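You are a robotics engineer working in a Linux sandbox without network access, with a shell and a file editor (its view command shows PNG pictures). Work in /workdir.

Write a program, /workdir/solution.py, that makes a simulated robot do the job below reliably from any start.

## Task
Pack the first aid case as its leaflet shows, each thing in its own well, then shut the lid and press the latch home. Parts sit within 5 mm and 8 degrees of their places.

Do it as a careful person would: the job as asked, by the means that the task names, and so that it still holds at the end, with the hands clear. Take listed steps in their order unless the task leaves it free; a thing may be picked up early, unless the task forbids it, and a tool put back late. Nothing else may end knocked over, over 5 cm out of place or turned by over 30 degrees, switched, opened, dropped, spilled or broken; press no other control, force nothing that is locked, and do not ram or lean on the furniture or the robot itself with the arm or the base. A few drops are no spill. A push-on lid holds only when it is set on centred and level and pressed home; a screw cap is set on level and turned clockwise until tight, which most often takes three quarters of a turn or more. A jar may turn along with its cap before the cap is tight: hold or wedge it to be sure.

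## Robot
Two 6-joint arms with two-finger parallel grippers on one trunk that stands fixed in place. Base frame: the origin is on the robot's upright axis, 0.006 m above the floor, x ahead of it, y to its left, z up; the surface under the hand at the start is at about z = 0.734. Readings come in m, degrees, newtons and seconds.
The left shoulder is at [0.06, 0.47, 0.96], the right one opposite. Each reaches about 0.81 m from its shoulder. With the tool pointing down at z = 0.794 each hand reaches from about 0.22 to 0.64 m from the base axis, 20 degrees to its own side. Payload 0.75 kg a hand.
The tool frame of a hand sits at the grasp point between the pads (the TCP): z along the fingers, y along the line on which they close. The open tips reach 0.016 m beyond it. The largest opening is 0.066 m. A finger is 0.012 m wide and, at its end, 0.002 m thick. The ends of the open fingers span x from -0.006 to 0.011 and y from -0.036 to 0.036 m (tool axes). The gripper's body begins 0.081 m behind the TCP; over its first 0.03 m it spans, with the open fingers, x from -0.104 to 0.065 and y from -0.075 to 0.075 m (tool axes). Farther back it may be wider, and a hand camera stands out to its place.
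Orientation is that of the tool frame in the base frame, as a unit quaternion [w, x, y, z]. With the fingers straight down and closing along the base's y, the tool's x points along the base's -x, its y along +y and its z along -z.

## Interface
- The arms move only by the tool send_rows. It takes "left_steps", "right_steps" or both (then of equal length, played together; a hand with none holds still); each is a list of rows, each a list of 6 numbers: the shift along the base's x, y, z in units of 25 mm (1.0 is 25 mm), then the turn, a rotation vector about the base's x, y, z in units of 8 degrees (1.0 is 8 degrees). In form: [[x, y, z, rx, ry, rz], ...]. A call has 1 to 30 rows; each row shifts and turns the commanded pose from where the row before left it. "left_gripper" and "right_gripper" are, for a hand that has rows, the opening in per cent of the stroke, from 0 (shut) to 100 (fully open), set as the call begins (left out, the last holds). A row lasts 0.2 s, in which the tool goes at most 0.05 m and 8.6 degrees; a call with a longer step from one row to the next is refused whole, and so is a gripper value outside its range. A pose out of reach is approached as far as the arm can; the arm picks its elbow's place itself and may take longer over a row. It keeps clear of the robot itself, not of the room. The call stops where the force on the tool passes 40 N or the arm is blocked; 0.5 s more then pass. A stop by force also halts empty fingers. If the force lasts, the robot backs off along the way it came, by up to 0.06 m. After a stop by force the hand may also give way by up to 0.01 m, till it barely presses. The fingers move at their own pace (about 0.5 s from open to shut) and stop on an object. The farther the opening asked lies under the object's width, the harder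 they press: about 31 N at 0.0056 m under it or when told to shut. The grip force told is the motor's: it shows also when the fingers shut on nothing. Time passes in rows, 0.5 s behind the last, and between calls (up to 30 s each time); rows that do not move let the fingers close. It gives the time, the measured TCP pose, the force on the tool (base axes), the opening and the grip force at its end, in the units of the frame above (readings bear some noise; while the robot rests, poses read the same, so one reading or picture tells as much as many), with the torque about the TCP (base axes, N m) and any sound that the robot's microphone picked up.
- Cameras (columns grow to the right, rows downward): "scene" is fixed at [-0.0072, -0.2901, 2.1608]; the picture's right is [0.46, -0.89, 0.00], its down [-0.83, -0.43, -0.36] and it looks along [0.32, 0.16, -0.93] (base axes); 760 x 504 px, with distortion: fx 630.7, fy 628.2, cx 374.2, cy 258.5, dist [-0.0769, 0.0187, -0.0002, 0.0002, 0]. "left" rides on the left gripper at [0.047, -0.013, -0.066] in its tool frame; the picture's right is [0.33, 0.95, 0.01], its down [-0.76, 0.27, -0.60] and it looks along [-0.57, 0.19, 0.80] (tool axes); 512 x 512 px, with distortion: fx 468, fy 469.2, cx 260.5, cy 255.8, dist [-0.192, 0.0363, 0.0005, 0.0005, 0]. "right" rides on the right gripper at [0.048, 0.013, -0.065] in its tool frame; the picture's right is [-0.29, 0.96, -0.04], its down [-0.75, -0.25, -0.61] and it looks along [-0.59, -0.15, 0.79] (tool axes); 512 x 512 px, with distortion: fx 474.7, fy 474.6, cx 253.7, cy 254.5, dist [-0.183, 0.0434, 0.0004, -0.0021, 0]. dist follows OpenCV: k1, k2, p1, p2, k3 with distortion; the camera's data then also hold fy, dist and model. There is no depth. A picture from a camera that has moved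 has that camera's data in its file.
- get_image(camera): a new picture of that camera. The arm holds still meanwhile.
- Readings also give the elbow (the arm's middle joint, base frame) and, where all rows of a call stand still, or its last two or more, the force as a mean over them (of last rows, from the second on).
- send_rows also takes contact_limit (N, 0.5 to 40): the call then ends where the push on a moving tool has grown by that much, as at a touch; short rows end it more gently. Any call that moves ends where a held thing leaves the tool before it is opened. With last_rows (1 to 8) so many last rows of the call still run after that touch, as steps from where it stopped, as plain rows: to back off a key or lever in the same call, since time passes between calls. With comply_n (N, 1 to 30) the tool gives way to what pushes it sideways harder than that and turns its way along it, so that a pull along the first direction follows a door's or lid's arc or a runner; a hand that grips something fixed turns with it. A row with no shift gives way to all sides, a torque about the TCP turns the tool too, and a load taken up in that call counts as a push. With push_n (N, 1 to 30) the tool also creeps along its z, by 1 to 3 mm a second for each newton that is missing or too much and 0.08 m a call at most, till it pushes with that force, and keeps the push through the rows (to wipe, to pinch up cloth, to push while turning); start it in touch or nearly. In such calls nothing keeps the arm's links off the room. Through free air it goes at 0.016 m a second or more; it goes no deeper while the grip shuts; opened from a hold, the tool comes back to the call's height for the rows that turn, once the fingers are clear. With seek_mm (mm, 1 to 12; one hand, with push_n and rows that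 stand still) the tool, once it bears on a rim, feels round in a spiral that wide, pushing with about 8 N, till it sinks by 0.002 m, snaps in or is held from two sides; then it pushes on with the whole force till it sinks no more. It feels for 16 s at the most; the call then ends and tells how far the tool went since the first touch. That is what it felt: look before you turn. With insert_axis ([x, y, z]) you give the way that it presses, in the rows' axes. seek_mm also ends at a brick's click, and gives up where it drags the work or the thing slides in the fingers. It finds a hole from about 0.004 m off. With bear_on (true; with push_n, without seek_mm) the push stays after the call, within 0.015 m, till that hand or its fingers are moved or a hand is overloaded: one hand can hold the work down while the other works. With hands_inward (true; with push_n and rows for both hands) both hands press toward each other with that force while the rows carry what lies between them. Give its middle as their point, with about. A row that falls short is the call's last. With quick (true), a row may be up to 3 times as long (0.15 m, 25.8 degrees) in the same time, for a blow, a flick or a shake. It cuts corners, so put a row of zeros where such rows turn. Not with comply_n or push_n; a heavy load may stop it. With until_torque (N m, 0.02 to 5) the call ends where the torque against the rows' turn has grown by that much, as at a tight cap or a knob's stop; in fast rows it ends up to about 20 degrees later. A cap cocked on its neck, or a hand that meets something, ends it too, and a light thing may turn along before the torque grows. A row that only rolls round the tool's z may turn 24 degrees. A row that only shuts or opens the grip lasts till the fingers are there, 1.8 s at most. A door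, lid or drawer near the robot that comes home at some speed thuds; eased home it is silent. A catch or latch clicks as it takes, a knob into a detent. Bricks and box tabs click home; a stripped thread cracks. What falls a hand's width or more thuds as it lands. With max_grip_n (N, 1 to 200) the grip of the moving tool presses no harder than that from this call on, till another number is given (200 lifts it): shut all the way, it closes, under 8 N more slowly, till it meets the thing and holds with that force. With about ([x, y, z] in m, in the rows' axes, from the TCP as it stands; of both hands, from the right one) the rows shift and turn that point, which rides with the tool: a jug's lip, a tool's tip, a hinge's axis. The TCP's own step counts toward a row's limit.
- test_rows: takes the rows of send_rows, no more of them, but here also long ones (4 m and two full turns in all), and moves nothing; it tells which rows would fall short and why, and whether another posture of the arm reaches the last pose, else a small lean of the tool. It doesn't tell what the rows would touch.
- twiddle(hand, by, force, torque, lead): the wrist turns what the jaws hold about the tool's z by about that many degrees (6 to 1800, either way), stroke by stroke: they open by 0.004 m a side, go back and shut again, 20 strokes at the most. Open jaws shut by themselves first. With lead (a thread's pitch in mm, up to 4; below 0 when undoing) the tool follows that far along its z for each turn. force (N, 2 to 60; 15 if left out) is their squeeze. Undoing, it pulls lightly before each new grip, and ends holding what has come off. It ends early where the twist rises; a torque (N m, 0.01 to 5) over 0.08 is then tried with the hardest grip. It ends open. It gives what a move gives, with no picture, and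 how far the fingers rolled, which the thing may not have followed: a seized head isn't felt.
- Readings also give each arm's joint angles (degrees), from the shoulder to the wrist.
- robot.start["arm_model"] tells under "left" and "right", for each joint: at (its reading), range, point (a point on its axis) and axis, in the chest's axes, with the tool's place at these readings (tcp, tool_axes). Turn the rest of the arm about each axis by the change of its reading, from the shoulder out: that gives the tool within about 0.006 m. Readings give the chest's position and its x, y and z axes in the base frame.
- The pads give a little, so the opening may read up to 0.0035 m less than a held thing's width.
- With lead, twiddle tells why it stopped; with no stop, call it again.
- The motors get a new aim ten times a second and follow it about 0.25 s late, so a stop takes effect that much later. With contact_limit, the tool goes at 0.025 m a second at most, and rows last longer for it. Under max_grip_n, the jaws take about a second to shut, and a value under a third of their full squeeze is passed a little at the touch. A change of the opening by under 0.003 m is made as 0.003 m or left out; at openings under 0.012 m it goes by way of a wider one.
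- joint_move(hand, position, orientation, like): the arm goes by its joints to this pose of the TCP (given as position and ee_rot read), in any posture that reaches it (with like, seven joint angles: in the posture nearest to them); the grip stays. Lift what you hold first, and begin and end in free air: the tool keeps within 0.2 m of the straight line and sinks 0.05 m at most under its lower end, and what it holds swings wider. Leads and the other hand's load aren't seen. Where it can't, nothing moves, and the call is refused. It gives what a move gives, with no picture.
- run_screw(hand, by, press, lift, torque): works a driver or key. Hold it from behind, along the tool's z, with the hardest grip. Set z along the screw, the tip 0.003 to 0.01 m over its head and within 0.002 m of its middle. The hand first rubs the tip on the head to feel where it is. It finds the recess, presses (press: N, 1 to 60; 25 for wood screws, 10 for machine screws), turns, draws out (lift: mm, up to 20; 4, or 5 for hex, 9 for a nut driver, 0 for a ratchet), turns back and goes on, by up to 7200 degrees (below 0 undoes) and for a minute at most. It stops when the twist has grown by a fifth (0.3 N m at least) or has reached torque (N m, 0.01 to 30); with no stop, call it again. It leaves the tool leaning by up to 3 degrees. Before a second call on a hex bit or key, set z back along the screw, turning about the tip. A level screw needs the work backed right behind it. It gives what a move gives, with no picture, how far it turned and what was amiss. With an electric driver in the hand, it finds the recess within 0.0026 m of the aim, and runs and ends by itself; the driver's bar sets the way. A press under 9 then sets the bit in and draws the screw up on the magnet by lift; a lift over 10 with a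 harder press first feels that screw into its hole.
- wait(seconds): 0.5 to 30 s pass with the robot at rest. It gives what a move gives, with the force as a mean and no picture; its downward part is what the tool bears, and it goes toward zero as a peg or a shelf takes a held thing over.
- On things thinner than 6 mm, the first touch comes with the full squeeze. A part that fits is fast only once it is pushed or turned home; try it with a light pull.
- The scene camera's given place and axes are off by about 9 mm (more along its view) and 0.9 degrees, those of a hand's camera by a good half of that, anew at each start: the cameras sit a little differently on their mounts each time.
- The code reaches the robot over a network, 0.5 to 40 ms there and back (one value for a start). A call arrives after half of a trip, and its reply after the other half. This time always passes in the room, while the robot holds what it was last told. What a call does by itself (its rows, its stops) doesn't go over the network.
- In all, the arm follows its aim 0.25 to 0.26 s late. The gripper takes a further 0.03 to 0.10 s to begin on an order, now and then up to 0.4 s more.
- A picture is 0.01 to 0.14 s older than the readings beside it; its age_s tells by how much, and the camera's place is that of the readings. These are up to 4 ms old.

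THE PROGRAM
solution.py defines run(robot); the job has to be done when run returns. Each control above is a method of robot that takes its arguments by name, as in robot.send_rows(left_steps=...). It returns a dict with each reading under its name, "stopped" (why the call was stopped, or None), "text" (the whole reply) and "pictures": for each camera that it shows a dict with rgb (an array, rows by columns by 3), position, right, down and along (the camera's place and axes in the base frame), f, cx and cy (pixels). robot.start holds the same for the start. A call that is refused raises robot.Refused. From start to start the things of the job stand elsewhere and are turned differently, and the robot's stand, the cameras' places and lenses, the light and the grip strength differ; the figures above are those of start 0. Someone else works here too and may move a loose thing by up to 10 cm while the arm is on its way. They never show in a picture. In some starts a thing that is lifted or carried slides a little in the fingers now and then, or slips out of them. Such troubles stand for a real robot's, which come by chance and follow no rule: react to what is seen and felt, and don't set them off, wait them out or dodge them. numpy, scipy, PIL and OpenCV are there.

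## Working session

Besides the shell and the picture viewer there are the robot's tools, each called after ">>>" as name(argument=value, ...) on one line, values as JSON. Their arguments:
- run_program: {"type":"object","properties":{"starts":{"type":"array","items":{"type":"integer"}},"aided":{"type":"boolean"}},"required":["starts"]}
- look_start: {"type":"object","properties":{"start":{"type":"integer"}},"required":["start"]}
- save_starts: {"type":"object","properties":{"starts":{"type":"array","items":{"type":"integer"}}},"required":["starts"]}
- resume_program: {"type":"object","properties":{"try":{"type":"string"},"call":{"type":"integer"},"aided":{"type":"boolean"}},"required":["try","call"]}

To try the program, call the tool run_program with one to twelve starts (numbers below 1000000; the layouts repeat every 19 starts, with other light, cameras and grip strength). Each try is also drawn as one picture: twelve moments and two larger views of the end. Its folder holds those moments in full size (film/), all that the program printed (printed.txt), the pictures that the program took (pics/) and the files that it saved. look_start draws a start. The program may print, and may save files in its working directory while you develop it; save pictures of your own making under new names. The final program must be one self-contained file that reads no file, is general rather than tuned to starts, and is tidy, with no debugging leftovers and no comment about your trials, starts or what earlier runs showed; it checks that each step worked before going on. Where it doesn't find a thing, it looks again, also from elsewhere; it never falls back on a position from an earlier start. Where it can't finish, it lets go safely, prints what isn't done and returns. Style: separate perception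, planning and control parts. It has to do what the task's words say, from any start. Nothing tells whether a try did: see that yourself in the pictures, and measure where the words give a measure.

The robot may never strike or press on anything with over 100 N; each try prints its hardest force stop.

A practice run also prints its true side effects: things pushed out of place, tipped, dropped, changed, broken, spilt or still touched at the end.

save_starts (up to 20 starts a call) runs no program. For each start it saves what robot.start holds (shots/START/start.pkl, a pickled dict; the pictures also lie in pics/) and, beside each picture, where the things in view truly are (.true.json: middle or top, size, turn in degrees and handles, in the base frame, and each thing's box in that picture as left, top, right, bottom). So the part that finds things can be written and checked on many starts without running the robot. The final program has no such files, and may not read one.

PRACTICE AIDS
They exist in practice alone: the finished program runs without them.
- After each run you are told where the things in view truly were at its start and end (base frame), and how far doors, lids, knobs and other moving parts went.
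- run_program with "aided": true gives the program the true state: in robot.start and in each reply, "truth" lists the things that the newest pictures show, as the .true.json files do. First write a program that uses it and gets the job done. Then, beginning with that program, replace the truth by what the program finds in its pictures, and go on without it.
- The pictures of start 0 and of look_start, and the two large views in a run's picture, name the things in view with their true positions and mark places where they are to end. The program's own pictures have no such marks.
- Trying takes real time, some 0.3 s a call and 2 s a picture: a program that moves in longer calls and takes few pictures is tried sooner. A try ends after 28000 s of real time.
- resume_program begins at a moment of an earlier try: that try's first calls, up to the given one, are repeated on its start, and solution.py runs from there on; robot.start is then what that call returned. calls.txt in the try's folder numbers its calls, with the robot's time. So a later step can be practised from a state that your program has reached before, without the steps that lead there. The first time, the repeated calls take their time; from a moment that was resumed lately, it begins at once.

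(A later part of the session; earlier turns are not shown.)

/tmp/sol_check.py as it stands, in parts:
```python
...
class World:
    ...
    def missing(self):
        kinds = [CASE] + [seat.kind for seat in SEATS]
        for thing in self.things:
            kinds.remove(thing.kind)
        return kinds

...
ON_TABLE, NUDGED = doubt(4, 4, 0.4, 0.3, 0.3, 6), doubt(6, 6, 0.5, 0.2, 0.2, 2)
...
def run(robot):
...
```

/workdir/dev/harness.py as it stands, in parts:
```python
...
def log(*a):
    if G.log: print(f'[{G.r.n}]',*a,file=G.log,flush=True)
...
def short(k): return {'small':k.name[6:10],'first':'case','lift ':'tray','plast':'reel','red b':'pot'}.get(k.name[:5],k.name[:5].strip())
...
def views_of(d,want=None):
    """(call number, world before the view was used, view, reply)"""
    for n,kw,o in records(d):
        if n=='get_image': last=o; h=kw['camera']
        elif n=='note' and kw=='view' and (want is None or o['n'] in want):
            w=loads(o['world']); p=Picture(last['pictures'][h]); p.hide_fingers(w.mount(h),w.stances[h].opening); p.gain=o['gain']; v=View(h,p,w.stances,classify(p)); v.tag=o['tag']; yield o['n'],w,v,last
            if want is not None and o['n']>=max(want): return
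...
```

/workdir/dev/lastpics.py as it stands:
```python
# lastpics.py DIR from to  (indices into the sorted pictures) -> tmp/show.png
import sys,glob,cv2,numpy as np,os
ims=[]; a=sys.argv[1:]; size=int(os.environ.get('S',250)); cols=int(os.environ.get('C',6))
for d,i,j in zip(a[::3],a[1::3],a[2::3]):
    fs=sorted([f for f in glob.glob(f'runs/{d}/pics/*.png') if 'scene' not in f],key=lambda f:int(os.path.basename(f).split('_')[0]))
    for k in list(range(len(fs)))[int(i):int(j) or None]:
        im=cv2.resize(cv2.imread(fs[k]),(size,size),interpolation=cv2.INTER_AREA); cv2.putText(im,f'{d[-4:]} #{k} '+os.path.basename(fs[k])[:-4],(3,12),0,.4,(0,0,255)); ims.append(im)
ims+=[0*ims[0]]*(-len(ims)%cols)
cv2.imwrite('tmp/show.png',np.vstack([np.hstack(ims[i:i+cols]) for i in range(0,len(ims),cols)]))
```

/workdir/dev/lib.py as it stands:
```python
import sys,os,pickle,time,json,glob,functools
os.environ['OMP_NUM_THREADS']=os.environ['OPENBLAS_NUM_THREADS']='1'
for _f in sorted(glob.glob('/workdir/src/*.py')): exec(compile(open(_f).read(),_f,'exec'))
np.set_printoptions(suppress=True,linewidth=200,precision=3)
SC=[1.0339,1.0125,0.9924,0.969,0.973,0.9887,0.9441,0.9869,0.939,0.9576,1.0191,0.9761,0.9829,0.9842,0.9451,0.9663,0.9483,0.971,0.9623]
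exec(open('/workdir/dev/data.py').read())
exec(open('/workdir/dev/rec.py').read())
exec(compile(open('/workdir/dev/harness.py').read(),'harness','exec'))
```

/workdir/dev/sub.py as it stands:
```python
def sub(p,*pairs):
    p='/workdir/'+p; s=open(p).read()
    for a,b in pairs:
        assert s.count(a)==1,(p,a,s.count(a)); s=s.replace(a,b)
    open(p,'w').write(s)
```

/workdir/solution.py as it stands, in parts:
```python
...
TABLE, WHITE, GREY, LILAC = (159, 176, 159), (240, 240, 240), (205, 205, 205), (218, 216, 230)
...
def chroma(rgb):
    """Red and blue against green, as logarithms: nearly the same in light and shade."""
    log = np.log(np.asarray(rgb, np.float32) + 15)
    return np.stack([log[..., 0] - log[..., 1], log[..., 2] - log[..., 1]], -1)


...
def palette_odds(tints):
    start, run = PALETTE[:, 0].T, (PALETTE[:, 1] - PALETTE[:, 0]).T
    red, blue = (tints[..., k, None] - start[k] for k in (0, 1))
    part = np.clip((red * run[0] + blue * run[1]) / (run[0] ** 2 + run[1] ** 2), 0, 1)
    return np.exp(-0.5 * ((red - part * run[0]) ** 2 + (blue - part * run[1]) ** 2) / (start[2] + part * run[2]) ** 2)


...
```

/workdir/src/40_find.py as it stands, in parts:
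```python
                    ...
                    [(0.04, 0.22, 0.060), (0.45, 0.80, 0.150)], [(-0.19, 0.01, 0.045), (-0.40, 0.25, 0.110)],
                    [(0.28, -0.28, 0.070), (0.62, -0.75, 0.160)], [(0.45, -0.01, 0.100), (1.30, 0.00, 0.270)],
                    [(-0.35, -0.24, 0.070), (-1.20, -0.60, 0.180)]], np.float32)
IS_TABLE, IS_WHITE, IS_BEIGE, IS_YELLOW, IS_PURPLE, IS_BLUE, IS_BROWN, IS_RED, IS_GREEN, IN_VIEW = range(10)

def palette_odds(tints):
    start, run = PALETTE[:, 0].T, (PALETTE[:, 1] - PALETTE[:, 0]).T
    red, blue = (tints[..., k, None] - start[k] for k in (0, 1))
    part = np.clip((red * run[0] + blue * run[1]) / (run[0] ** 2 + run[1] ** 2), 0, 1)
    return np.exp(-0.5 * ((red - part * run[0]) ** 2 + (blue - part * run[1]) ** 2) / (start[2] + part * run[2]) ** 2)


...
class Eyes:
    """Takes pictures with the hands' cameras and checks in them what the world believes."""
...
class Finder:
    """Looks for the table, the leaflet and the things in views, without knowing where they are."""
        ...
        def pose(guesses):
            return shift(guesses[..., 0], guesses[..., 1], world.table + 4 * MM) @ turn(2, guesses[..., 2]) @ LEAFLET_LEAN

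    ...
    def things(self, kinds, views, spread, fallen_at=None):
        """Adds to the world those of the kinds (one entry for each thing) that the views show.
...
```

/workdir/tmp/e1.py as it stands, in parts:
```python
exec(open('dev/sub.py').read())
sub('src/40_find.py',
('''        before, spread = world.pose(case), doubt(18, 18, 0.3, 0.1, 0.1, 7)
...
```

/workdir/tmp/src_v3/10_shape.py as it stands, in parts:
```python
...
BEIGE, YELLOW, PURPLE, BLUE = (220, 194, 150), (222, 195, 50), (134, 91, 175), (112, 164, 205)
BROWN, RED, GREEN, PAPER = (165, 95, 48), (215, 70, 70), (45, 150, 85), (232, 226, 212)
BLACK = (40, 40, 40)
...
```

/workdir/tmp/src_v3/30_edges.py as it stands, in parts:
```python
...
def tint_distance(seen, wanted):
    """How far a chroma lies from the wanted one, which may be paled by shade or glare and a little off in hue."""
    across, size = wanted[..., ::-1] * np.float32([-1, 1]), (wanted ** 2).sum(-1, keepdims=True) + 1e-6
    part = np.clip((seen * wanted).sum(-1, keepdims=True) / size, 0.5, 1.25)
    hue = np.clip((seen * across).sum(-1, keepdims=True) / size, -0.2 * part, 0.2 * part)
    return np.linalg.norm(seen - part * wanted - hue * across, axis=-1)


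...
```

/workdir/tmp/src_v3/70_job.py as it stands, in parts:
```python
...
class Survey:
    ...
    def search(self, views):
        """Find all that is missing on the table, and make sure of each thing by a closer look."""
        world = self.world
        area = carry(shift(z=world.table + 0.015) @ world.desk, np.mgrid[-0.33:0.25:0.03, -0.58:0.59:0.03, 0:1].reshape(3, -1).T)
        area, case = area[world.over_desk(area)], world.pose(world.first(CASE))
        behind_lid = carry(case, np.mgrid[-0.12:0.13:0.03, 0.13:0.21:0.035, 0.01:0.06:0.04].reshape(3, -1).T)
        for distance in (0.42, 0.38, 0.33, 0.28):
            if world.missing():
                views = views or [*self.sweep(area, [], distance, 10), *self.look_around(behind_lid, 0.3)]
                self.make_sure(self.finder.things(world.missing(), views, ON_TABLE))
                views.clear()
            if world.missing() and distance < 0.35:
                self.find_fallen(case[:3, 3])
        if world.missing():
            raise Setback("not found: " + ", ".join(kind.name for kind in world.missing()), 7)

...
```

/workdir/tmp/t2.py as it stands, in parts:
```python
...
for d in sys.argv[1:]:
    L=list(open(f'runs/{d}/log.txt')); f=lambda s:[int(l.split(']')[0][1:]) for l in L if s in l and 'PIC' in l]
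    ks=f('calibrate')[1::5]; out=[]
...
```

View /workdir/tmp/show.png

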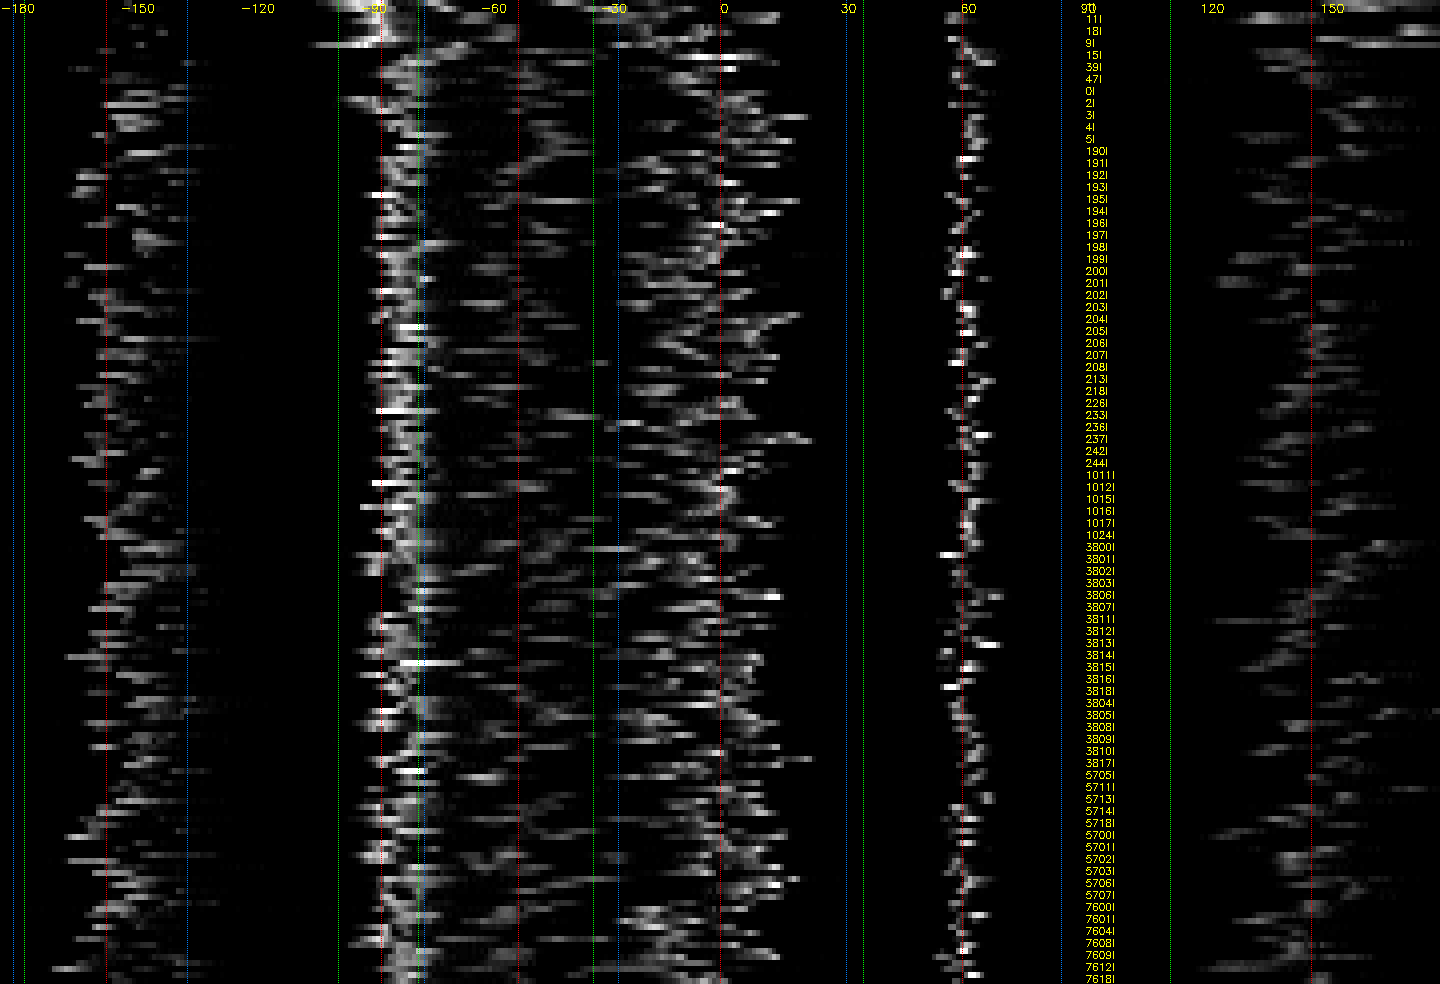

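```bash
cd /workdir; rm -rf tmp/src_v4; cp -r src tmp/src_v4; grep -n "PALETTE" src/*.py; cat > tmp/e.py <<'E'
exec(open('dev/sub.py').read())
sub('src/40_find.py',
("[(0.45, -0.01, 0.100), (1.30, 0.00, 0.270)]","[(0.45, -0.05, 0.100), (1.30, -0.15, 0.270)]"),
("IS_TABLE, IS_WHITE, IS_BEIGE, IS_YELLOW, IS_PURPLE, IS_BLUE, IS_BROWN, IS_RED, IS_GREEN, IN_VIEW = range(10)",
"""HUE_PLAY = np.float32([0, 0, 0, 0, 0, 0.5, 0.5, 1.2, 0.3])  # by how many spreads a plain colour's hue may be off
IS_TABLE, IS_WHITE, IS_BEIGE, IS_YELLOW, IS_PURPLE, IS_BLUE, IS_BROWN, IS_RED, IS_GREEN, IN_VIEW = range(10)"""),
("""    part = np.clip((red * run[0] + blue * run[1]) / (run[0] ** 2 + run[1] ** 2), 0, 1)
    return np.exp(-0.5 * ((red - part * run[0]) ** 2 + (blue - part * run[1]) ** 2) / (start[2] + part * run[2]) ** 2)
""","""    length = np.hypot(run[0], run[1])
    along, across = (red * run[0] + blue * run[1]) / length, np.abs(red * run[1] - blue * run[0]) / length
    part = np.clip(along / length, 0, 1)
    spread = start[2] + part * run[2]
    return np.exp(-0.5 * (((along - part * length) / spread) ** 2 + np.maximum(across / spread - HUE_PLAY, 0) ** 2))
"""))
sub('src/10_shape.py',("(215, 70, 70)","(215, 75, 66)"))
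sub('src/30_edges.py',("-0.2 * part, 0.2 * part","-0.25 * part, 0.25 * part"))
E
python3 tmp/e.py; cat dev/stub.sh; S=160 C=10 python3 dev/lastpics.py 077_start7609 30 110
```

```text
src/40_find.py:2:PALETTE = np.array([[(-0.09, -0.09, 0.030), (-0.12, -0.13, 0.040)], [(-0.02, -0.06, 0.035), (0.03, 0.07, 0.045)],
src/40_find.py:11:    start, run = PALETTE[:, 0].T, (PALETTE[:, 1] - PALETTE[:, 0]).T
#!/bin/bash
# stub.sh [DIR CALL [MOVES]]
cat > /workdir/solution.py <<E
exec(open('/workdir/dev/lib.py').read())
def run(robot): dev_run(robot,$([ -n "$1" ] && echo "('$1',$2)" || echo None),${PAT:-12},${3:-999})
E
```

View /workdir/tmp/show.png

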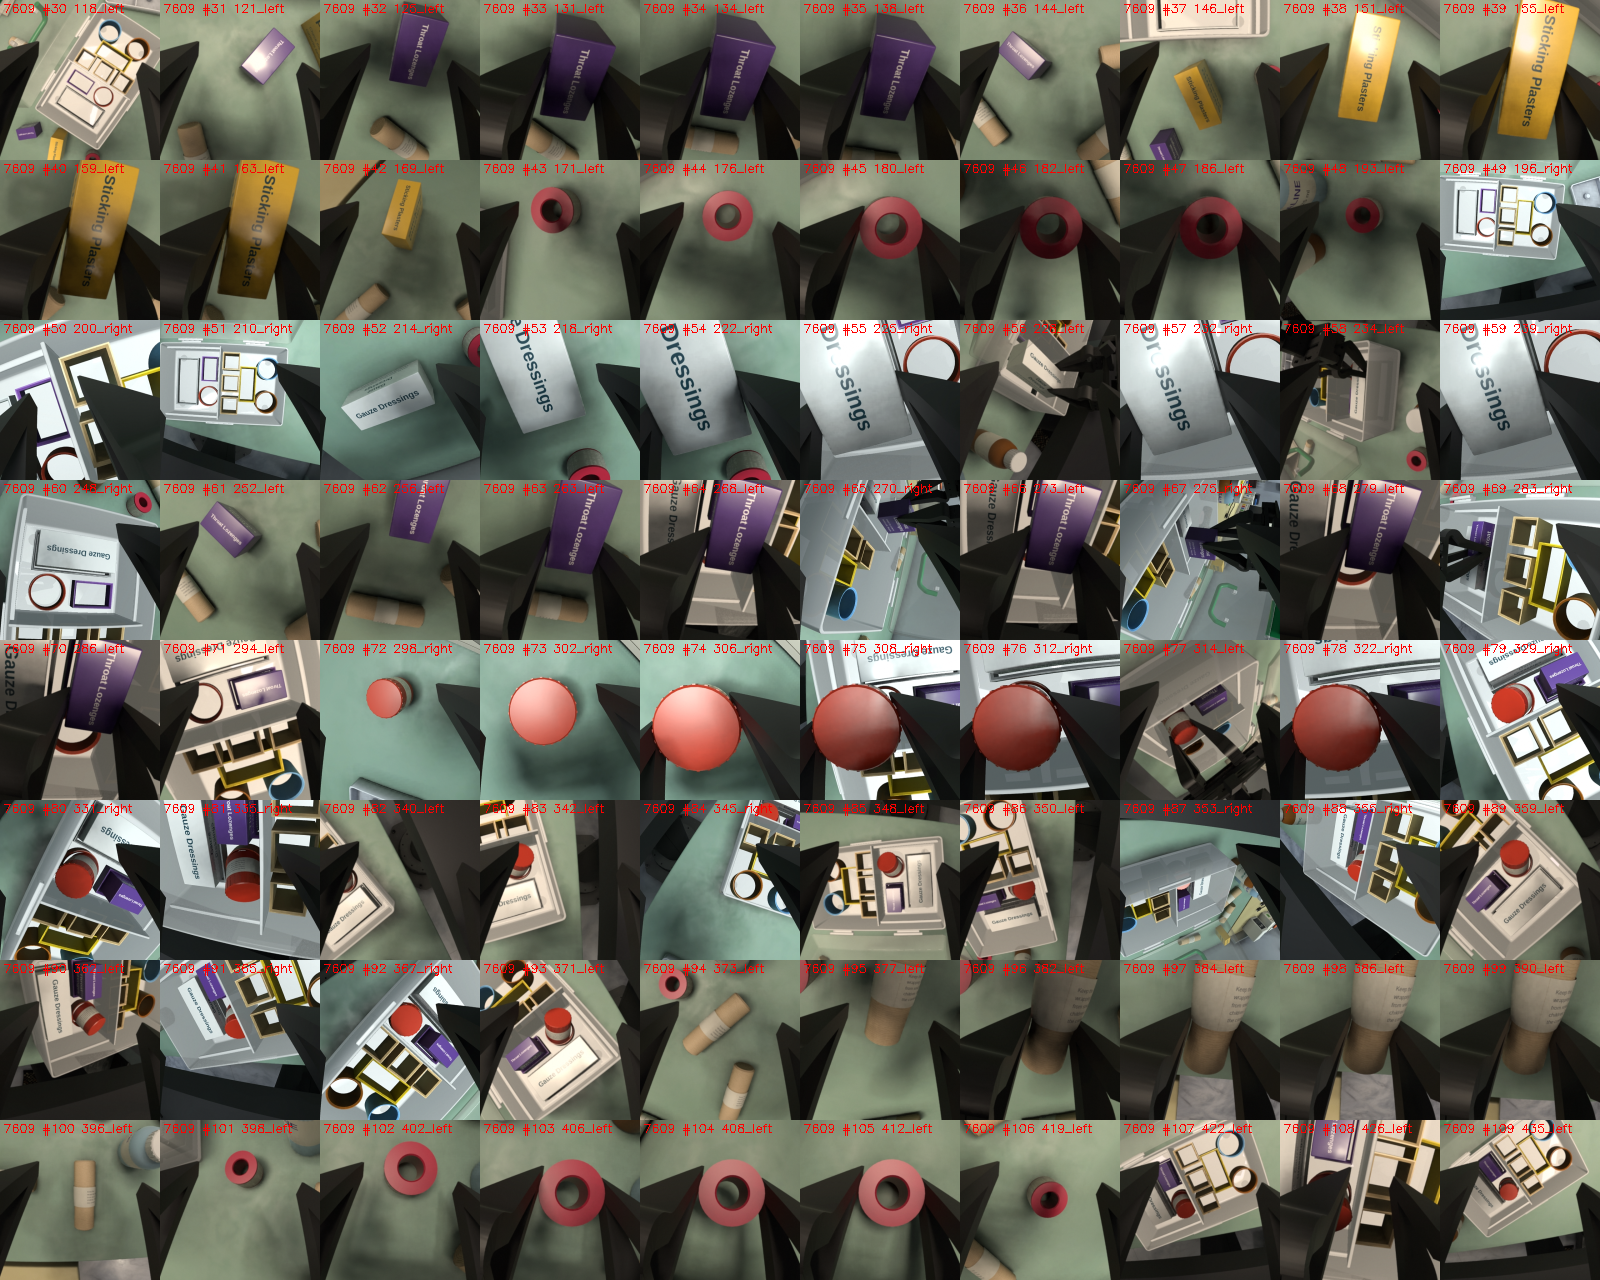

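```bash
cd /workdir; cat > tmp/t4.py <<'E'
import sys
src=open('/workdir/dev/lib.py').read()
exec(src.replace('/workdir/src/','/workdir/tmp/src_v4/') if sys.argv[1]=='old' else src)
for d in sys.argv[2:]:
    L=list(open(f'runs/{d}/log.txt')); ks=[]
    for l in L:
        if 'PIC' in l:
            ks.append(int(l.split(']')[0][1:]))
            if 'make_sure' in l: break
    V=list(views_of(d,ks)); w=V[-1][1]; had=[(t.kind,w.pose(t)) for t in w.things[1:]]; w.things=w.things[:1]
    E=Eyes(None,w); F=Finder(w,E); got=F.things(w.missing(),[v for _,_,v,_ in V[:-1]],ON_TABLE)
    print(sys.argv[1],d,len(had),len(got),[short(t.kind) for t in got if not any(k is t.kind and np.linalg.norm((p-w.pose(t))[:3,3])<.01 for k,p in had)],flush=True)
E
ls -d runs/065*; for v in old new; do timeout 560 python3 tmp/t4.py $v $(cd runs; ls -d 065*) > tmp/t4_$v.txt 2>&1 & done; wait; cat tmp/t4_*.txt
```

```text
runs/065_start5700
runs/065_start5701
runs/065_start5702
runs/065_start5703
runs/065_start5706
runs/065_start5707
runs/065_start5718
new 065_start5700 12 12 []
new 065_start5701 13 13 []
new 065_start5702 13 13 []
new 065_start5703 13 13 []
new 065_start5706 13 13 []
new 065_start5707 13 13 []
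new 065_start5718 13 13 []
old 065_start5700 12 12 []
old 065_start5701 13 13 []
old 065_start5702 13 13 []
old 065_start5703 13 13 []
old 065_start5706 13 13 []
old 065_start5707 13 13 []
old 065_start5718 13 13 []
```

```bash
cd /workdir; cat > tmp/t5.py <<'E'
import sys
src=open('/workdir/dev/lib.py').read()
exec(src.replace('/workdir/src/','/workdir/tmp/src_v4/') if sys.argv[1]=='old' else src)
out=[]
for n in (319,322,324,335,339,351,360,362,405,408,429,441,527):
    f=f'runs/077_start7608/pics/{n}_left.png'; im=cv2.blur(cv2.imread(f)[...,::-1],(3,3)); g=np.ones(3); g[[0,2]]=np.exp(1.1*(chroma(TABLE)-(-.08,-.18))); C=chroma(im*g)
    k,lab,st,_=cv2.connectedComponentsWithStats((C[...,0]>.18).astype(np.uint8)); m=lab==1+st[1:,4].argmax()
    o=palette_odds(C[m]); o/=np.maximum(o.max(-1,keepdims=True),.03); out.append(f'{o[:,IS_RED].mean():.2f}')
print(*out)
E
python3 tmp/t5.py old; python3 tmp/t5.py new; awk 'length>130' src/*.py; cat src/*.py > solution.py; cp solution.py tmp/solution_v5.py; rm -rf tmp/src_v5; cp -r src tmp/src_v5; df -h /workdir | tail -1
```

```text
0.01 0.30 0.45 0.01 0.01 0.60 0.88 0.80 0.91 0.03 0.85 0.72 0.29
0.47 0.91 0.94 0.34 0.44 0.96 0.96 0.90 0.97 0.63 0.97 0.95 0.90
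/dev/vda        252G   17G   65G  21% /
```

```bash
cd /workdir; sed -i "s/out.append(f'{o\[:,IS_RED\].mean():.2f}')/out.append(f'{o[:,IS_RED].mean():.2f} {np.median(C[m],0).round(2)} {np.median(im[m],0)}\\\\n')/" tmp/t5.py; python3 tmp/t5.py new
```

```text
0.47 [ 0.77 -0.58] [212.  87.  39.]
 0.91 [ 0.54 -0.31] [206.  108.5  68. ]
 0.94 [ 0.5  -0.28] [216. 119.  78.]
 0.34 [ 0.8  -0.63] [183.  72.  29.]
 0.44 [ 0.78 -0.59] [206.  83.  36.]
 0.96 [ 0.46 -0.24] [209. 121.  83.]
 0.96 [ 0.35 -0.16] [245. 164. 125.]
 0.90 [ 0.29 -0.12] [249. 178. 141.]
 0.97 [ 0.29 -0.12] [245. 175. 139.]
 0.63 [ 0.71 -0.49] [183.  80.  38.]
 0.97 [ 0.36 -0.18] [239. 158. 118.]
 0.95 [ 0.41 -0.22] [241. 148. 105.]
 0.90 [ 0.56 -0.32] [206. 106.  65.]
```

```bash
cd /workdir; sed -i 's/0.5, 0.5, 1.2, 0.3\]/0.5, 0.5, 1.6, 0.3]/' src/40_find.py; python3 tmp/t5.py new | cut -c1-6 | tr '\n' ' '; cat src/*.py > solution.py; cp solution.py tmp/solution_v5.py; rm -rf tmp/src_v5; cp -r src tmp/src_v5; cat dev/endcheck.py
```

```text
0.74 [  0.93   0.95   0.60   0.70   0.97   0.96   0.90   0.98   0.82   0.97   0.96   0.92   exec(open('/workdir/dev/lib.py').read())
# lines: start; name x y z [yaw] in mm; ...
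N=dict(w=WHITE_CARTON,p=PURPLE_CARTON,o=POT,y=YELLOW_CARTON,l=LONG_BANDAGE,s=SALINE,a=ANTISEPTIC,t=TRAY,h=SHORT_BANDAGE,r=REEL); A={}
for line in sys.stdin:
    s,c,*rest=line.split(';'); sc=SC[int(s)%19]; x,y,z,yaw=map(float,c.split())
    H=shift(x*MM,y*MM,z*MM)@turn(2,yaw*DEG)@shift(0,-3.1*MM*sc,-45.8*MM*sc); out=s
    for r in rest:
        k,*v=r.split(); v=np.array(v,float); p=carry(inverse(H),v[None,:3]*MM)[0]
        e=min(((p-sc*carry((TRAY_SEAT.pose if seat.holder is TRAY else np.eye(4))@seat.pose,seat.kind.shape.middle[None])[0])/MM for seat in SEATS if seat.kind is N[k]),key=np.linalg.norm)
        A.setdefault(k,[]).append(e)
        out+=f' {k}{np.linalg.norm(e):.1f}'+(f'/{(v[3]-yaw+90)%180-90:.0f}' if len(v)>3 else '')+(f'{e.round(1)}' if np.linalg.norm(e)>3.8 or k in 'th' else '')
    print(out)
if len(sys.argv)>1:
    for k in A: print(k,np.mean(A[k],0).round(1),np.std(A[k],0).round(1),np.min(A[k],0).round(1),np.max(A[k],0).round(1))
```

>>> run_program(starts=[9502,9503,9505,9510,9513,9515,9516])

```text
start 9502: the program ran to its end; ended at 1820 s after 700 calls; force stops 0; side effects: none; picture: runs/091_start9502/film.png
truly, at the start (base frame, m): first aid case middle [0.398, -0.271, 0.797], turned -95.0 degrees; white dressing carton middle [0.366, -0.612, 0.767], turned 87.0 degrees; purple lozenge carton middle [0.615, -0.591, 0.774], turned -5.0 degrees; yellow plaster carton middle [0.594, -0.14, 0.787], turned 139.0 degrees; small saline bottle middle [0.28, -0.07, 0.807], turned -148.0 degrees; small antiseptic bottle middle [0.446, 0.057, 0.807], turned -8.0 degrees; red balm pot middle [0.449, 0.152, 0.771], turned 114.0 degrees; long crepe bandage middle [0.472, -0.012, 0.763]; long crepe bandage middle [0.401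, -0.08, 0.763]; long crepe bandage middle [0.334, 0.229, 0.763]; lift out tray middle [0.462, -0.504, 0.763], turned -101.0 degrees; short crepe bandage middle [0.604, -0.676, 0.761]; plaster tape reel middle [0.573, -0.355, 0.762], turned 72.0 degrees; plaster tape reel middle [0.641, 0.021, 0.762], turned -87.0 degrees; green latch middle [0.551, -0.284, 1.015], turned to 70.0 degrees (shut 0.0, open 80.0); case lid middle [0.537, -0.283, 0.917], turned to 110.0 degrees (shut 0.0, open 110.0)
truly, at the end (base frame, m): first aid case middle [0.36, -0.055, 0.797], turned -96.0 degrees; white dressing carton middle [0.368, 0.036, 0.772], turned -96.0 degrees; yellow plaster carton middle [0.352, -0.112, 0.793], turned 84.0 degrees; small saline bottle middle [0.387, -0.16, 0.813], turned -20.0 degrees; small antiseptic bottle middle [0.308, -0.154, 0.813], turned 92.0 degrees; long crepe bandage middle [0.357, -0.072, 0.803]; long crepe bandage middle [0.305, -0.067, 0.803]; long crepe bandage middle [0.406, -0.077, 0.803]; lift out tray middle [0.365, 0.014, 0.827], turned -96.0 degrees; short crepe bandage middle [0.362, -0.024, 0.829]; plaster tape reel middle [0.405, 0.029, 0.83], turned 153.0 degrees; plaster tape reel middle [0.33, 0.039, 0.83], turned -48.0 degrees
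truly, parts that move: green latch turns from 0 (shut) to 80 (open) degrees: 70 at the start, -0 to 70 on the way, -0 at the end; case lid turns from 0 (shut) to 110 (open) degrees: 110 at the start, -0 to 110 on the way, -0 at the end; green case handle turns from 0 (shut) to 90 (open) degrees: 0 at the start, 0 to 0.1 on the way, -0 at the end
The case is packed, shut and latched.

start 9503: the program ran to its end; ended at 1861 s after 680 calls; force stops 0; side effects: none; picture: runs/091_start9503/film.png
truly, at the start (base frame, m): first aid case middle [0.487, -0.025, 0.782], turned 161.0 degrees; white dressing carton middle [0.309, -0.461, 0.753], turned -35.0 degrees; purple lozenge carton middle [0.557, -0.29, 0.759], turned 95.0 degrees; yellow plaster carton middle [0.559, 0.448, 0.773], turned -39.0 degrees; small saline bottle middle [0.338, 0.207, 0.792], turned -55.0 degrees; small antiseptic bottle middle [0.678, 0.261, 0.792], turned 3.0 degrees; red balm pot middle [0.577, 0.332, 0.757], turned -176.0 degrees; long crepe bandage middle [0.292, 0.388, 0.749]; long crepe bandage middle [0.433, 0.481, 0.749]; long crepe bandage middle [0.531, 0.197, 0.749]; lift out tray middle [0.355, -0.264, 0.749], turned -179.0 degrees; short crepe bandage middle [0.367, 0.347, 0.747]; plaster tape reel middle [0.426, -0.465, 0.748], turned -86.0 degrees; plaster tape reel middle [0.486, -0.412, 0.748], turned 111.0 degrees; green latch middle [0.438, -0.167, 0.995], turned to 70.0 degrees (shut 0.0, open 80.0); case lid middle [0.443, -0.154, 0.899], turned to 110.0 degrees (shut 0.0, open 110.0)
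truly, at the end (base frame, m): first aid case middle [0.394, -0.04, 0.782], turned 151.0 degrees; white dressing carton middle [0.473, -0.08, 0.758], turned 151.0 degrees; purple lozenge carton middle [0.411, -0.083, 0.765], turned 151.0 degrees; yellow plaster carton middle [0.347, -0.011, 0.778], turned 151.0 degrees; small saline bottle middle [0.29, -0.022, 0.798], turned 151.0 degrees; small antiseptic bottle middle [0.327, 0.043, 0.798], turned 0.0 degrees; red balm pot middle [0.443, -0.025, 0.762], turned 129.0 degrees; long crepe bandage middle [0.405, 0.014, 0.788]; long crepe bandage middle [0.357, -0.074, 0.788]; long crepe bandage middle [0.382, -0.03, 0.788]; lift out tray middle [0.455, -0.07, 0.811], turned 151.0 degrees; short crepe bandage middle [0.421, -0.048, 0.816]; plaster tape reel middle [0.489, -0.048, 0.815], turned 97.0 degrees; plaster tape reel middle [0.454, -0.111, 0.815], turned 141.0 degrees
truly, parts that move: green latch turns from 0 (shut) to 80 (open) degrees: 70 at the start, -0 to 70 on the way, -0 at the end; case lid turns from 0 (shut) to 110 (open) degrees: 110 at the start, -0 to 110 on the way, -0 at the end; green case handle turns from 0 (shut) to 90 (open) degrees: 0 at the start, 0 to 0.1 on the way, -0 at the end
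Setback: the white dressing carton is not where it should be.
Setback: the long crepe bandage sits askew.
The case is packed, shut and latched.

start 9505: the program ran to its end; ended at 1612 s after 628 calls; force stops 0; side effects: none; picture: runs/091_start9505/film.png
truly, at the start (base frame, m): first aid case middle [0.523, -0.054, 0.791], turned -49.0 degrees; white dressing carton middle [0.396, -0.459, 0.762], turned -29.0 degrees; purple lozenge carton middle [0.321, -0.151, 0.768], turned 38.0 degrees; yellow plaster carton middle [0.448, 0.415, 0.782], turned -80.0 degrees; small saline bottle middle [0.485, 0.227, 0.802], turned -166.0 degrees; small antiseptic bottle middle [0.322, -0.02, 0.802], turned -94.0 degrees; red balm pot middle [0.54, -0.362, 0.766], turned -119.0 degrees; long crepe bandage middle [0.572, 0.285, 0.758]; long crepe bandage middle [0.32, 0.139, 0.758]; long crepe bandage middle [0.444, 0.16, 0.758]; lift out tray middle [0.376, -0.291, 0.758], turned -99.0 degrees; short crepe bandage middle [0.345, 0.285, 0.756]; plaster tape reel middle [0.534, -0.284, 0.757], turned 63.0 degrees; plaster tape reel middle [0.515, -0.56, 0.757], turned -106.0 degrees; case lid middle [0.628, 0.038, 0.911], turned to 110.0 degrees (shut 0.0, open 110.0); green latch middle [0.639, 0.047, 1.009], turned to 70.0 degrees (shut 0.0, open 80.0)
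truly, at the end (base frame, m): first aid case middle [0.448, -0.058, 0.791], turned -50.0 degrees; white dressing carton middle [0.385, 0.01, 0.767], turned -50.0 degrees; yellow plaster carton middle [0.482, -0.104, 0.787], turned 130.0 degrees; small saline bottle middle [0.54, -0.114, 0.807], turned -110.0 degrees; small antiseptic bottle middle [0.482, -0.164, 0.807], turned -1.0 degrees; long crepe bandage middle [0.418, -0.105, 0.797]; long crepe bandage middle [0.457, -0.072, 0.797]; long crepe bandage middle [0.494, -0.04, 0.797]; lift out tray middle [0.401, -0.006, 0.821], turned -50.0 degrees; short crepe bandage middle [0.424, -0.034, 0.823]; plaster tape reel middle [0.361, -0.014, 0.825], turned 50.0 degrees; plaster tape reel middle [0.418, 0.033, 0.825], turned 39.0 degrees
truly, parts that move: case lid turns from 0 (shut) to 110 (open) degrees: 110 at the start, -0 to 110 on the way, -0 at the end; green latch turns from 0 (shut) to 80 (open) degrees: 70 at the start, -0 to 70 on the way, -0 at the end; green case handle turns from 0 (shut) to 90 (open) degrees: 0 at the start, 0 to 0.1 on the way, -0 at the end
The case is packed, shut and latched.

start 9510: the program ran to its end; ended at 1809 s after 677 calls; force stops 0; side effects: none; picture: runs/091_start9510/film.png
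truly, at the start (base frame, m): first aid case middle [0.57, -0.008, 0.794], turned -4.0 degrees; white dressing carton middle [0.316, -0.415, 0.763], turned -154.0 degrees; purple lozenge carton middle [0.36, -0.043, 0.77], turned -106.0 degrees; yellow plaster carton middle [0.579, -0.38, 0.784], turned -174.0 degrees; small saline bottle middle [0.685, 0.293, 0.805], turned -113.0 degrees; small antiseptic bottle middle [0.642, 0.186, 0.805], turned -125.0 degrees; red balm pot middle [0.489, 0.398, 0.768], turned 105.0 degrees; long crepe bandage middle [0.475, 0.244, 0.759]; long crepe bandage middle [0.323, 0.316, 0.759]; long crepe bandage middle [0.634, 0.36, 0.759]; lift out tray middle [0.386, -0.228, 0.759], turned -77.0 degrees; short crepe bandage middle [0.342, 0.056, 0.758]; plaster tape reel middle [0.486, -0.353, 0.759], turned 70.0 degrees; plaster tape reel middle [0.416, -0.434, 0.759], turned 151.0 degrees; green latch middle [0.581, 0.151, 1.018], turned to 70.0 degrees (shut 0.0, open 80.0); case lid middle [0.58, 0.136, 0.917], turned to 110.0 degrees (shut 0.0, open 110.0)
truly, at the end (base frame, m): first aid case middle [0.417, 0.003, 0.794], turned -18.0 degrees; yellow plaster carton middle [0.472, -0.017, 0.79], turned 163.0 degrees; small saline bottle middle [0.528, 0.007, 0.81], turned -56.0 degrees; small antiseptic bottle middle [0.503, -0.07, 0.81], turned -91.0 degrees; long crepe bandage middle [0.416, -0.054, 0.8]; long crepe bandage middle [0.449, 0.045, 0.8]; long crepe bandage middle [0.432, -0.004, 0.8]; lift out tray middle [0.348, 0.022, 0.825], turned -18.0 degrees; short crepe bandage middle [0.388, 0.013, 0.828]; plaster tape reel middle [0.319, -0.009, 0.828], turned -99.0 degrees; plaster tape reel middle [0.34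, 0.065, 0.828], turned 17.0 degrees
truly, parts that move: green latch turns from 0 (shut) to 80 (open) degrees: 70 at the start, -0 to 70 on the way, -0 at the end; case lid turns from 0 (shut) to 110 (open) degrees: 110 at the start, -0 to 110 on the way, -0 at the end; green case handle turns from 0 (shut) to 90 (open) degrees: 0 at the start, 0 to 0.2 on the way, -0 at the end
The case is packed, shut and latched.

start 9513: the program ran to its end; ended at 1819 s after 676 calls; force stops 0; side effects: none; picture: runs/091_start9513/film.png
truly, at the start (base frame, m): first aid case middle [0.518, 0.025, 0.797], turned -178.0 degrees; white dressing carton middle [0.389, -0.481, 0.767], turned -54.0 degrees; purple lozenge carton middle [0.366, -0.165, 0.774], turned 34.0 degrees; yellow plaster carton middle [0.529, -0.178, 0.787], turned 148.0 degrees; small saline bottle middle [0.285, 0.341, 0.807], turned 61.0 degrees; small antiseptic bottle middle [0.299, 0.045, 0.807], turned 121.0 degrees; red balm pot middle [0.653, -0.361, 0.771], turned 68.0 degrees; long crepe bandage middle [0.335, 0.169, 0.763]; long crepe bandage middle [0.389, 0.374, 0.763]; long crepe bandage middle [0.525, 0.402, 0.763]; lift out tray middle [0.372, -0.304, 0.763], turned -91.0 degrees; short crepe bandage middle [0.58, -0.271, 0.762]; plaster tape reel middle [0.438, 0.209, 0.763], turned 164.0 degrees; plaster tape reel middle [0.569, 0.236, 0.763], turned 134.0 degrees; green latch middle [0.523, -0.128, 1.013], turned to 70.0 degrees (shut 0.0, open 80.0); case lid middle [0.523, -0.114, 0.916], turned to 110.0 degrees (shut 0.0, open 110.0)
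truly, at the end (base frame, m): first aid case middle [0.42, -0.073, 0.797], turned -166.0 degrees; white dressing carton middle [0.507, -0.051, 0.772], turned 13.0 degrees; yellow plaster carton middle [0.366, -0.084, 0.793], turned 13.0 degrees; small saline bottle middle [0.33, -0.133, 0.813], turned 171.0 degrees; small antiseptic bottle middle [0.311, -0.056, 0.813], turned 32.0 degrees; red balm pot middle [0.447, -0.031, 0.777], turned 98.0 degrees; long crepe bandage middle [0.393, -0.026, 0.803]; long crepe bandage middle [0.416, -0.125, 0.803]; long crepe bandage middle [0.404, -0.075, 0.803]; lift out tray middle [0.487, -0.056, 0.827], turned -166.0 degrees; short crepe bandage middle [0.451, -0.062, 0.828]; plaster tape reel middle [0.514, -0.086, 0.83], turned -159.0 degrees; plaster tape reel middle [0.497, -0.016, 0.83], turned 129.0 degrees
truly, parts that move: green latch turns from 0 (shut) to 80 (open) degrees: 70 at the start, -0 to 73.8 on the way, -0 at the end; case lid turns from 0 (shut) to 110 (open) degrees: 110 at the start, -0 to 110 on the way, -0 at the end; green case handle turns from 0 (shut) to 90 (open) degrees: 0 at the start, 0 to 0.1 on the way, -0 at the end
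The case is packed, shut and latched.

start 9515: the program ran to its end; ended at 1952 s after 773 calls; force stops 0; side effects: none; picture: runs/091_start9515/film.png
truly, at the start (base frame, m): first aid case middle [0.558, -0.021, 0.786], turned -80.0 degrees; white dressing carton middle [0.398, -0.338, 0.757], turned 99.0 degrees; purple lozenge carton middle [0.33, -0.03, 0.764], turned -13.0 degrees; yellow plaster carton middle [0.516, 0.164, 0.777], turned 126.0 degrees; small saline bottle middle [0.512, 0.406, 0.797], turned -160.0 degrees; small antiseptic bottle middle [0.358, 0.326, 0.797], turned -73.0 degrees; red balm pot middle [0.486, -0.292, 0.762], turned -32.0 degrees; long crepe bandage middle [0.594, 0.322, 0.754]; long crepe bandage middle [0.41, 0.068, 0.754]; long crepe bandage middle [0.43, 0.37, 0.754]; lift out tray middle [0.368, -0.194, 0.754], turned -109.0 degrees; short crepe bandage middle [0.425, 0.272, 0.752]; plaster tape reel middle [0.446, -0.501, 0.753], turned -155.0 degrees; plaster tape reel middle [0.604, -0.292, 0.753], turned -92.0 degrees; green latch middle [0.706, 0.006, 0.999], turned to 70.0 degrees (shut 0.0, open 80.0); case lid middle [0.692, 0.003, 0.904], turned to 110.0 degrees (shut 0.0, open 110.0)
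truly, at the end (base frame, m): first aid case middle [0.407, -0.043, 0.786], turned -104.0 degrees; white dressing carton middle [0.424, 0.042, 0.763], turned -104.0 degrees; purple lozenge carton middle [0.443, -0.017, 0.769], turned -104.0 degrees; yellow plaster carton middle [0.391, -0.095, 0.783], turned 76.0 degrees; small saline bottle middle [0.416, -0.149, 0.802], turned 62.0 degrees; small antiseptic bottle middle [0.342, -0.13, 0.802], turned 120.0 degrees; red balm pot middle [0.379, 0.0, 0.767], turned -65.0 degrees; long crepe bandage middle [0.4, -0.059, 0.793]; long crepe bandage middle [0.448, -0.07, 0.793]; long crepe bandage middle [0.351, -0.047, 0.793]; lift out tray middle [0.421, 0.023, 0.816], turned -104.0 degrees; short crepe bandage middle [0.411, -0.011, 0.817]; plaster tape reel middle [0.461, 0.033, 0.819], turned 11.0 degrees; plaster tape reel middle [0.391, 0.051, 0.819], turned -111.0 degrees
truly, parts that move: green latch turns from 0 (shut) to 80 (open) degrees: 70 at the start, -0 to 70 on the way, -0 at the end; case lid turns from 0 (shut) to 110 (open) degrees: 110 at the start, -0 to 110 on the way, -0 at the end; green case handle turns from 0 (shut) to 90 (open) degrees: 0 at the start, 0 to 0.1 on the way, -0 at the end
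The case is packed, shut and latched.

start 9516: the program ran to its end; ended at 1124 s after 435 calls; force stops 0; side effects: none; picture: runs/091_start9516/film.png
truly, at the start (base frame, m): first aid case middle [0.515, -0.041, 0.783], turned 4.0 degrees; white dressing carton middle [0.355, -0.528, 0.755], turned 4.0 degrees; purple lozenge carton middle [0.268, -0.501, 0.761], turned 180.0 degrees; yellow plaster carton middle [0.469, 0.212, 0.774], turned 108.0 degrees; small saline bottle middle [0.493, 0.135, 0.793], turned 74.0 degrees; small antiseptic bottle middle [0.639, 0.376, 0.793], turned 161.0 degrees; red balm pot middle [0.68, 0.171, 0.759], turned -15.0 degrees; long crepe bandage middle [0.325, 0.137, 0.751]; long crepe bandage middle [0.608, 0.257, 0.751]; long crepe bandage middle [0.503, 0.354, 0.751]; lift out tray middle [0.359, -0.284, 0.751], turned -8.0 degrees; short crepe bandage middle [0.378, 0.276, 0.749]; plaster tape reel middle [0.456, -0.333, 0.75], turned -41.0 degrees; plaster tape reel middle [0.533, -0.405, 0.75], turned 86.0 degrees; green latch middle [0.504, 0.106, 0.992], turned to 70.0 degrees (shut 0.0, open 80.0); case lid middle [0.505, 0.093, 0.898], turned to 110.0 degrees (shut 0.0, open 110.0)
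truly, at the end (base frame, m): first aid case middle [0.399, -0.006, 0.783], turned -20.0 degrees; white dressing carton middle [0.318, 0.021, 0.76], turned 160.0 degrees; purple lozenge carton middle [0.377, 0.033, 0.766], turned 160.0 degrees; yellow plaster carton middle [0.45, -0.025, 0.779], turned 160.0 degrees; small saline bottle middle [0.274, -0.132, 0.793], turned 46.0 degrees; small antiseptic bottle middle [0.639, 0.376, 0.793], turned 161.0 degrees; red balm pot middle [0.355, -0.027, 0.764], turned -38.0 degrees; long crepe bandage middle [0.43, 0.033, 0.789]; long crepe bandage middle [0.609, 0.262, 0.751]; long crepe bandage middle [0.415, -0.014, 0.789]; lift out tray middle [0.359, -0.284, 0.751], turned -8.0 degrees; short crepe bandage middle [0.378, 0.276, 0.749]; plaster tape reel middle [0.456, -0.333, 0.75], turned -41.0 degrees; plaster tape reel middle [0.533, -0.405, 0.75], turned 86.0 degrees; green latch middle [0.449, 0.133, 0.992], turned to 70.0 degrees (shut 0.0, open 80.0); case lid middle [0.445, 0.12, 0.898], turned to 110.0 degrees (shut 0.0, open 110.0)
truly, parts that move: green latch turns from 0 (shut) to 80 (open) degrees: 70 at the start, 70 to 70 on the way, 70 at the end; case lid turns from 0 (shut) to 110 (open) degrees: 110 at the start, 110 to 110 on the way, 110 at the end; green case handle turns from 0 (shut) to 90 (open) degrees: 0 at the start, 0 to 0 on the way, 0 at the end
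Setback: the long crepe bandage sits badly in the fingers.
Setback: there is no place to put the long crepe bandage down.
Setback: there is no place to put the long crepe bandage down.
Setback: there is no place to put the long crepe bandage down.
Setback: there is no place to put the long crepe bandage down.
Setback: there is no place to put the long crepe bandage down.
Setback: there is no place to put the long crepe bandage down.
Setback: there is no place to put the long crepe bandage down.
Setback: there is no place to put the long crepe bandage down.
Setback: there is no place to put the long crepe bandage down.
Setback: there is no place to put the long crepe bandage down.
Setback: there is no place to put the long crepe bandage down.
Setback: there is no place to put the long crepe bandage down.
Setback: there is no place to put the long crepe bandage down.
Setback: there is no place to put the long crepe bandage down.
Setback: there is no place to put the long crepe bandage down.
Setback: there is no place to put the long crepe bandage down.
Setback: there is no place to put the long crepe bandage down.
Setback: there is no place to put the long crepe bandage down.
Setback: there is no place to put the long crepe bandage down.
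Setback: there is no place to put the long crepe bandage down.
Setback: there is no place to put the long crepe bandage down.
Setback: there is no place to put the long crepe bandage down.
Setback: there is no place to put the long crepe bandage down.
Setback: there is no place to put the long crepe bandage down.
Not done: packing the long crepe bandage, packing the small saline bottle, packing the small antiseptic bottle, packing the lift out tray, packing the short crepe bandage, packing the plaster tape reel, packing the plaster tape reel, shutting the lid, pressing the latch home.
```

```bash
cd /workdir; python3 dev/endcheck.py <<'E'
9502;360 -55 797 -96;w 368 36 772 -96;y 352 -112 793 84;s 387 -160 813;a 308 -154 813;l 357 -72 803;l 305 -67 803;l 406 -77 803;t 365 14 827 -96;h 362 -24 829;r 405 29 830;r 330 39 830
9503;394 -40 782 151;w 473 -80 758 151;p 411 -83 765 151;y 347 -11 778 151;s 290 -22 798;a 327 43 798;o 443 -25 762;l 405 14 788;l 357 -74 788;l 382 -30 788;t 455 -70 811 151;h 421 -48 816;r 489 -48 815;r 454 -111 815
9505;448 -58 791 -50;w 385 10 767 -50;y 482 -104 787 130;s 540 -114 807;a 482 -164 807;l 418 -105 797;l 457 -72 797;l 494 -40 797;t 401 -6 821 -50;h 424 -34 823;r 361 -14 825;r 418 33 825
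9510;417 3 794 -18;y 472 -17 790 163;s 528 7 810;a 503 -70 810;l 416 -54 800;l 449 45 800;l 432 -4 800;t 348 22 825 -18;h 388 13 828;r 319 -9 828;r 340 65 828
9513;420 -73 797 -166;w 507 -51 772 13;y 366 -84 793 13;s 330 -133 813;a 311 -56 813;o 447 -31 777;l 393 -26 803;l 416 -125 803;l 404 -75 803;t 487 -56 827 -166;h 451 -62 828;r 514 -86 830;r 497 -16 830
9515;407 -43 786 -104;w 424 42 763 -104;p 443 -17 769 -104;y 391 -95 783 76;s 416 -149 802;a 342 -130 802;o 379 0 767;l 400 -59 793;l 448 -70 793;l 351 -47 793;t 421 23 816 -104;h 411 -11 817;r 461 33 819;r 391 51 819
E
S=250 C=6 python3 dev/lastpics.py 091_start9516 -18 0
```

```text
9502 w1.9/0 y1.4/0 s2.3 a1.6 l2.4 l1.9 l1.5 t1.1/0[-0.5  0.8  0.6] h2.4[-1.4  1.8  0.7] r2.1 r2.5
9503 w0.9/0 p0.9/0 y0.9/0 s1.1 a2.1 o1.0 l1.3 l1.6 l1.5 t1.0/0[-0.8 -0.3  0.3] h4.9[ 1.5 -3.1  3.5] r2.1 r2.1
9505 w2.4/0 y0.9/0 s1.8 a0.9 l1.6 l1.7 l1.8 t1.9/0[-1.6  0.5  0.7] h4.3[-4.2  0.1  0.9] r3.4 r2.9
9510 y1.3/1 s2.2 a2.0 l2.0 l1.8 l2.1 t1.3/0[-1.  -0.1  0.8] h4.2[-0.2  3.7  1.9] r1.7 r2.2
9513 w3.1/-1 y1.6/-1 s1.0 a1.3 o3.0 l2.6 l2.4 l1.8 t3.1/0[-1.   2.8  0.9] h3.3[-3.3 -0.1 -0. ] r2.1 r3.8
9515 w2.4/0 p1.5/0 y1.1/0 s1.0 a1.0 o1.2 l1.1 l0.4 l1.5 t1.6/0[-0.6  0.6  1.4] h3.3[-3.1 -0.9  0.6] r2.3 r2.7
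```

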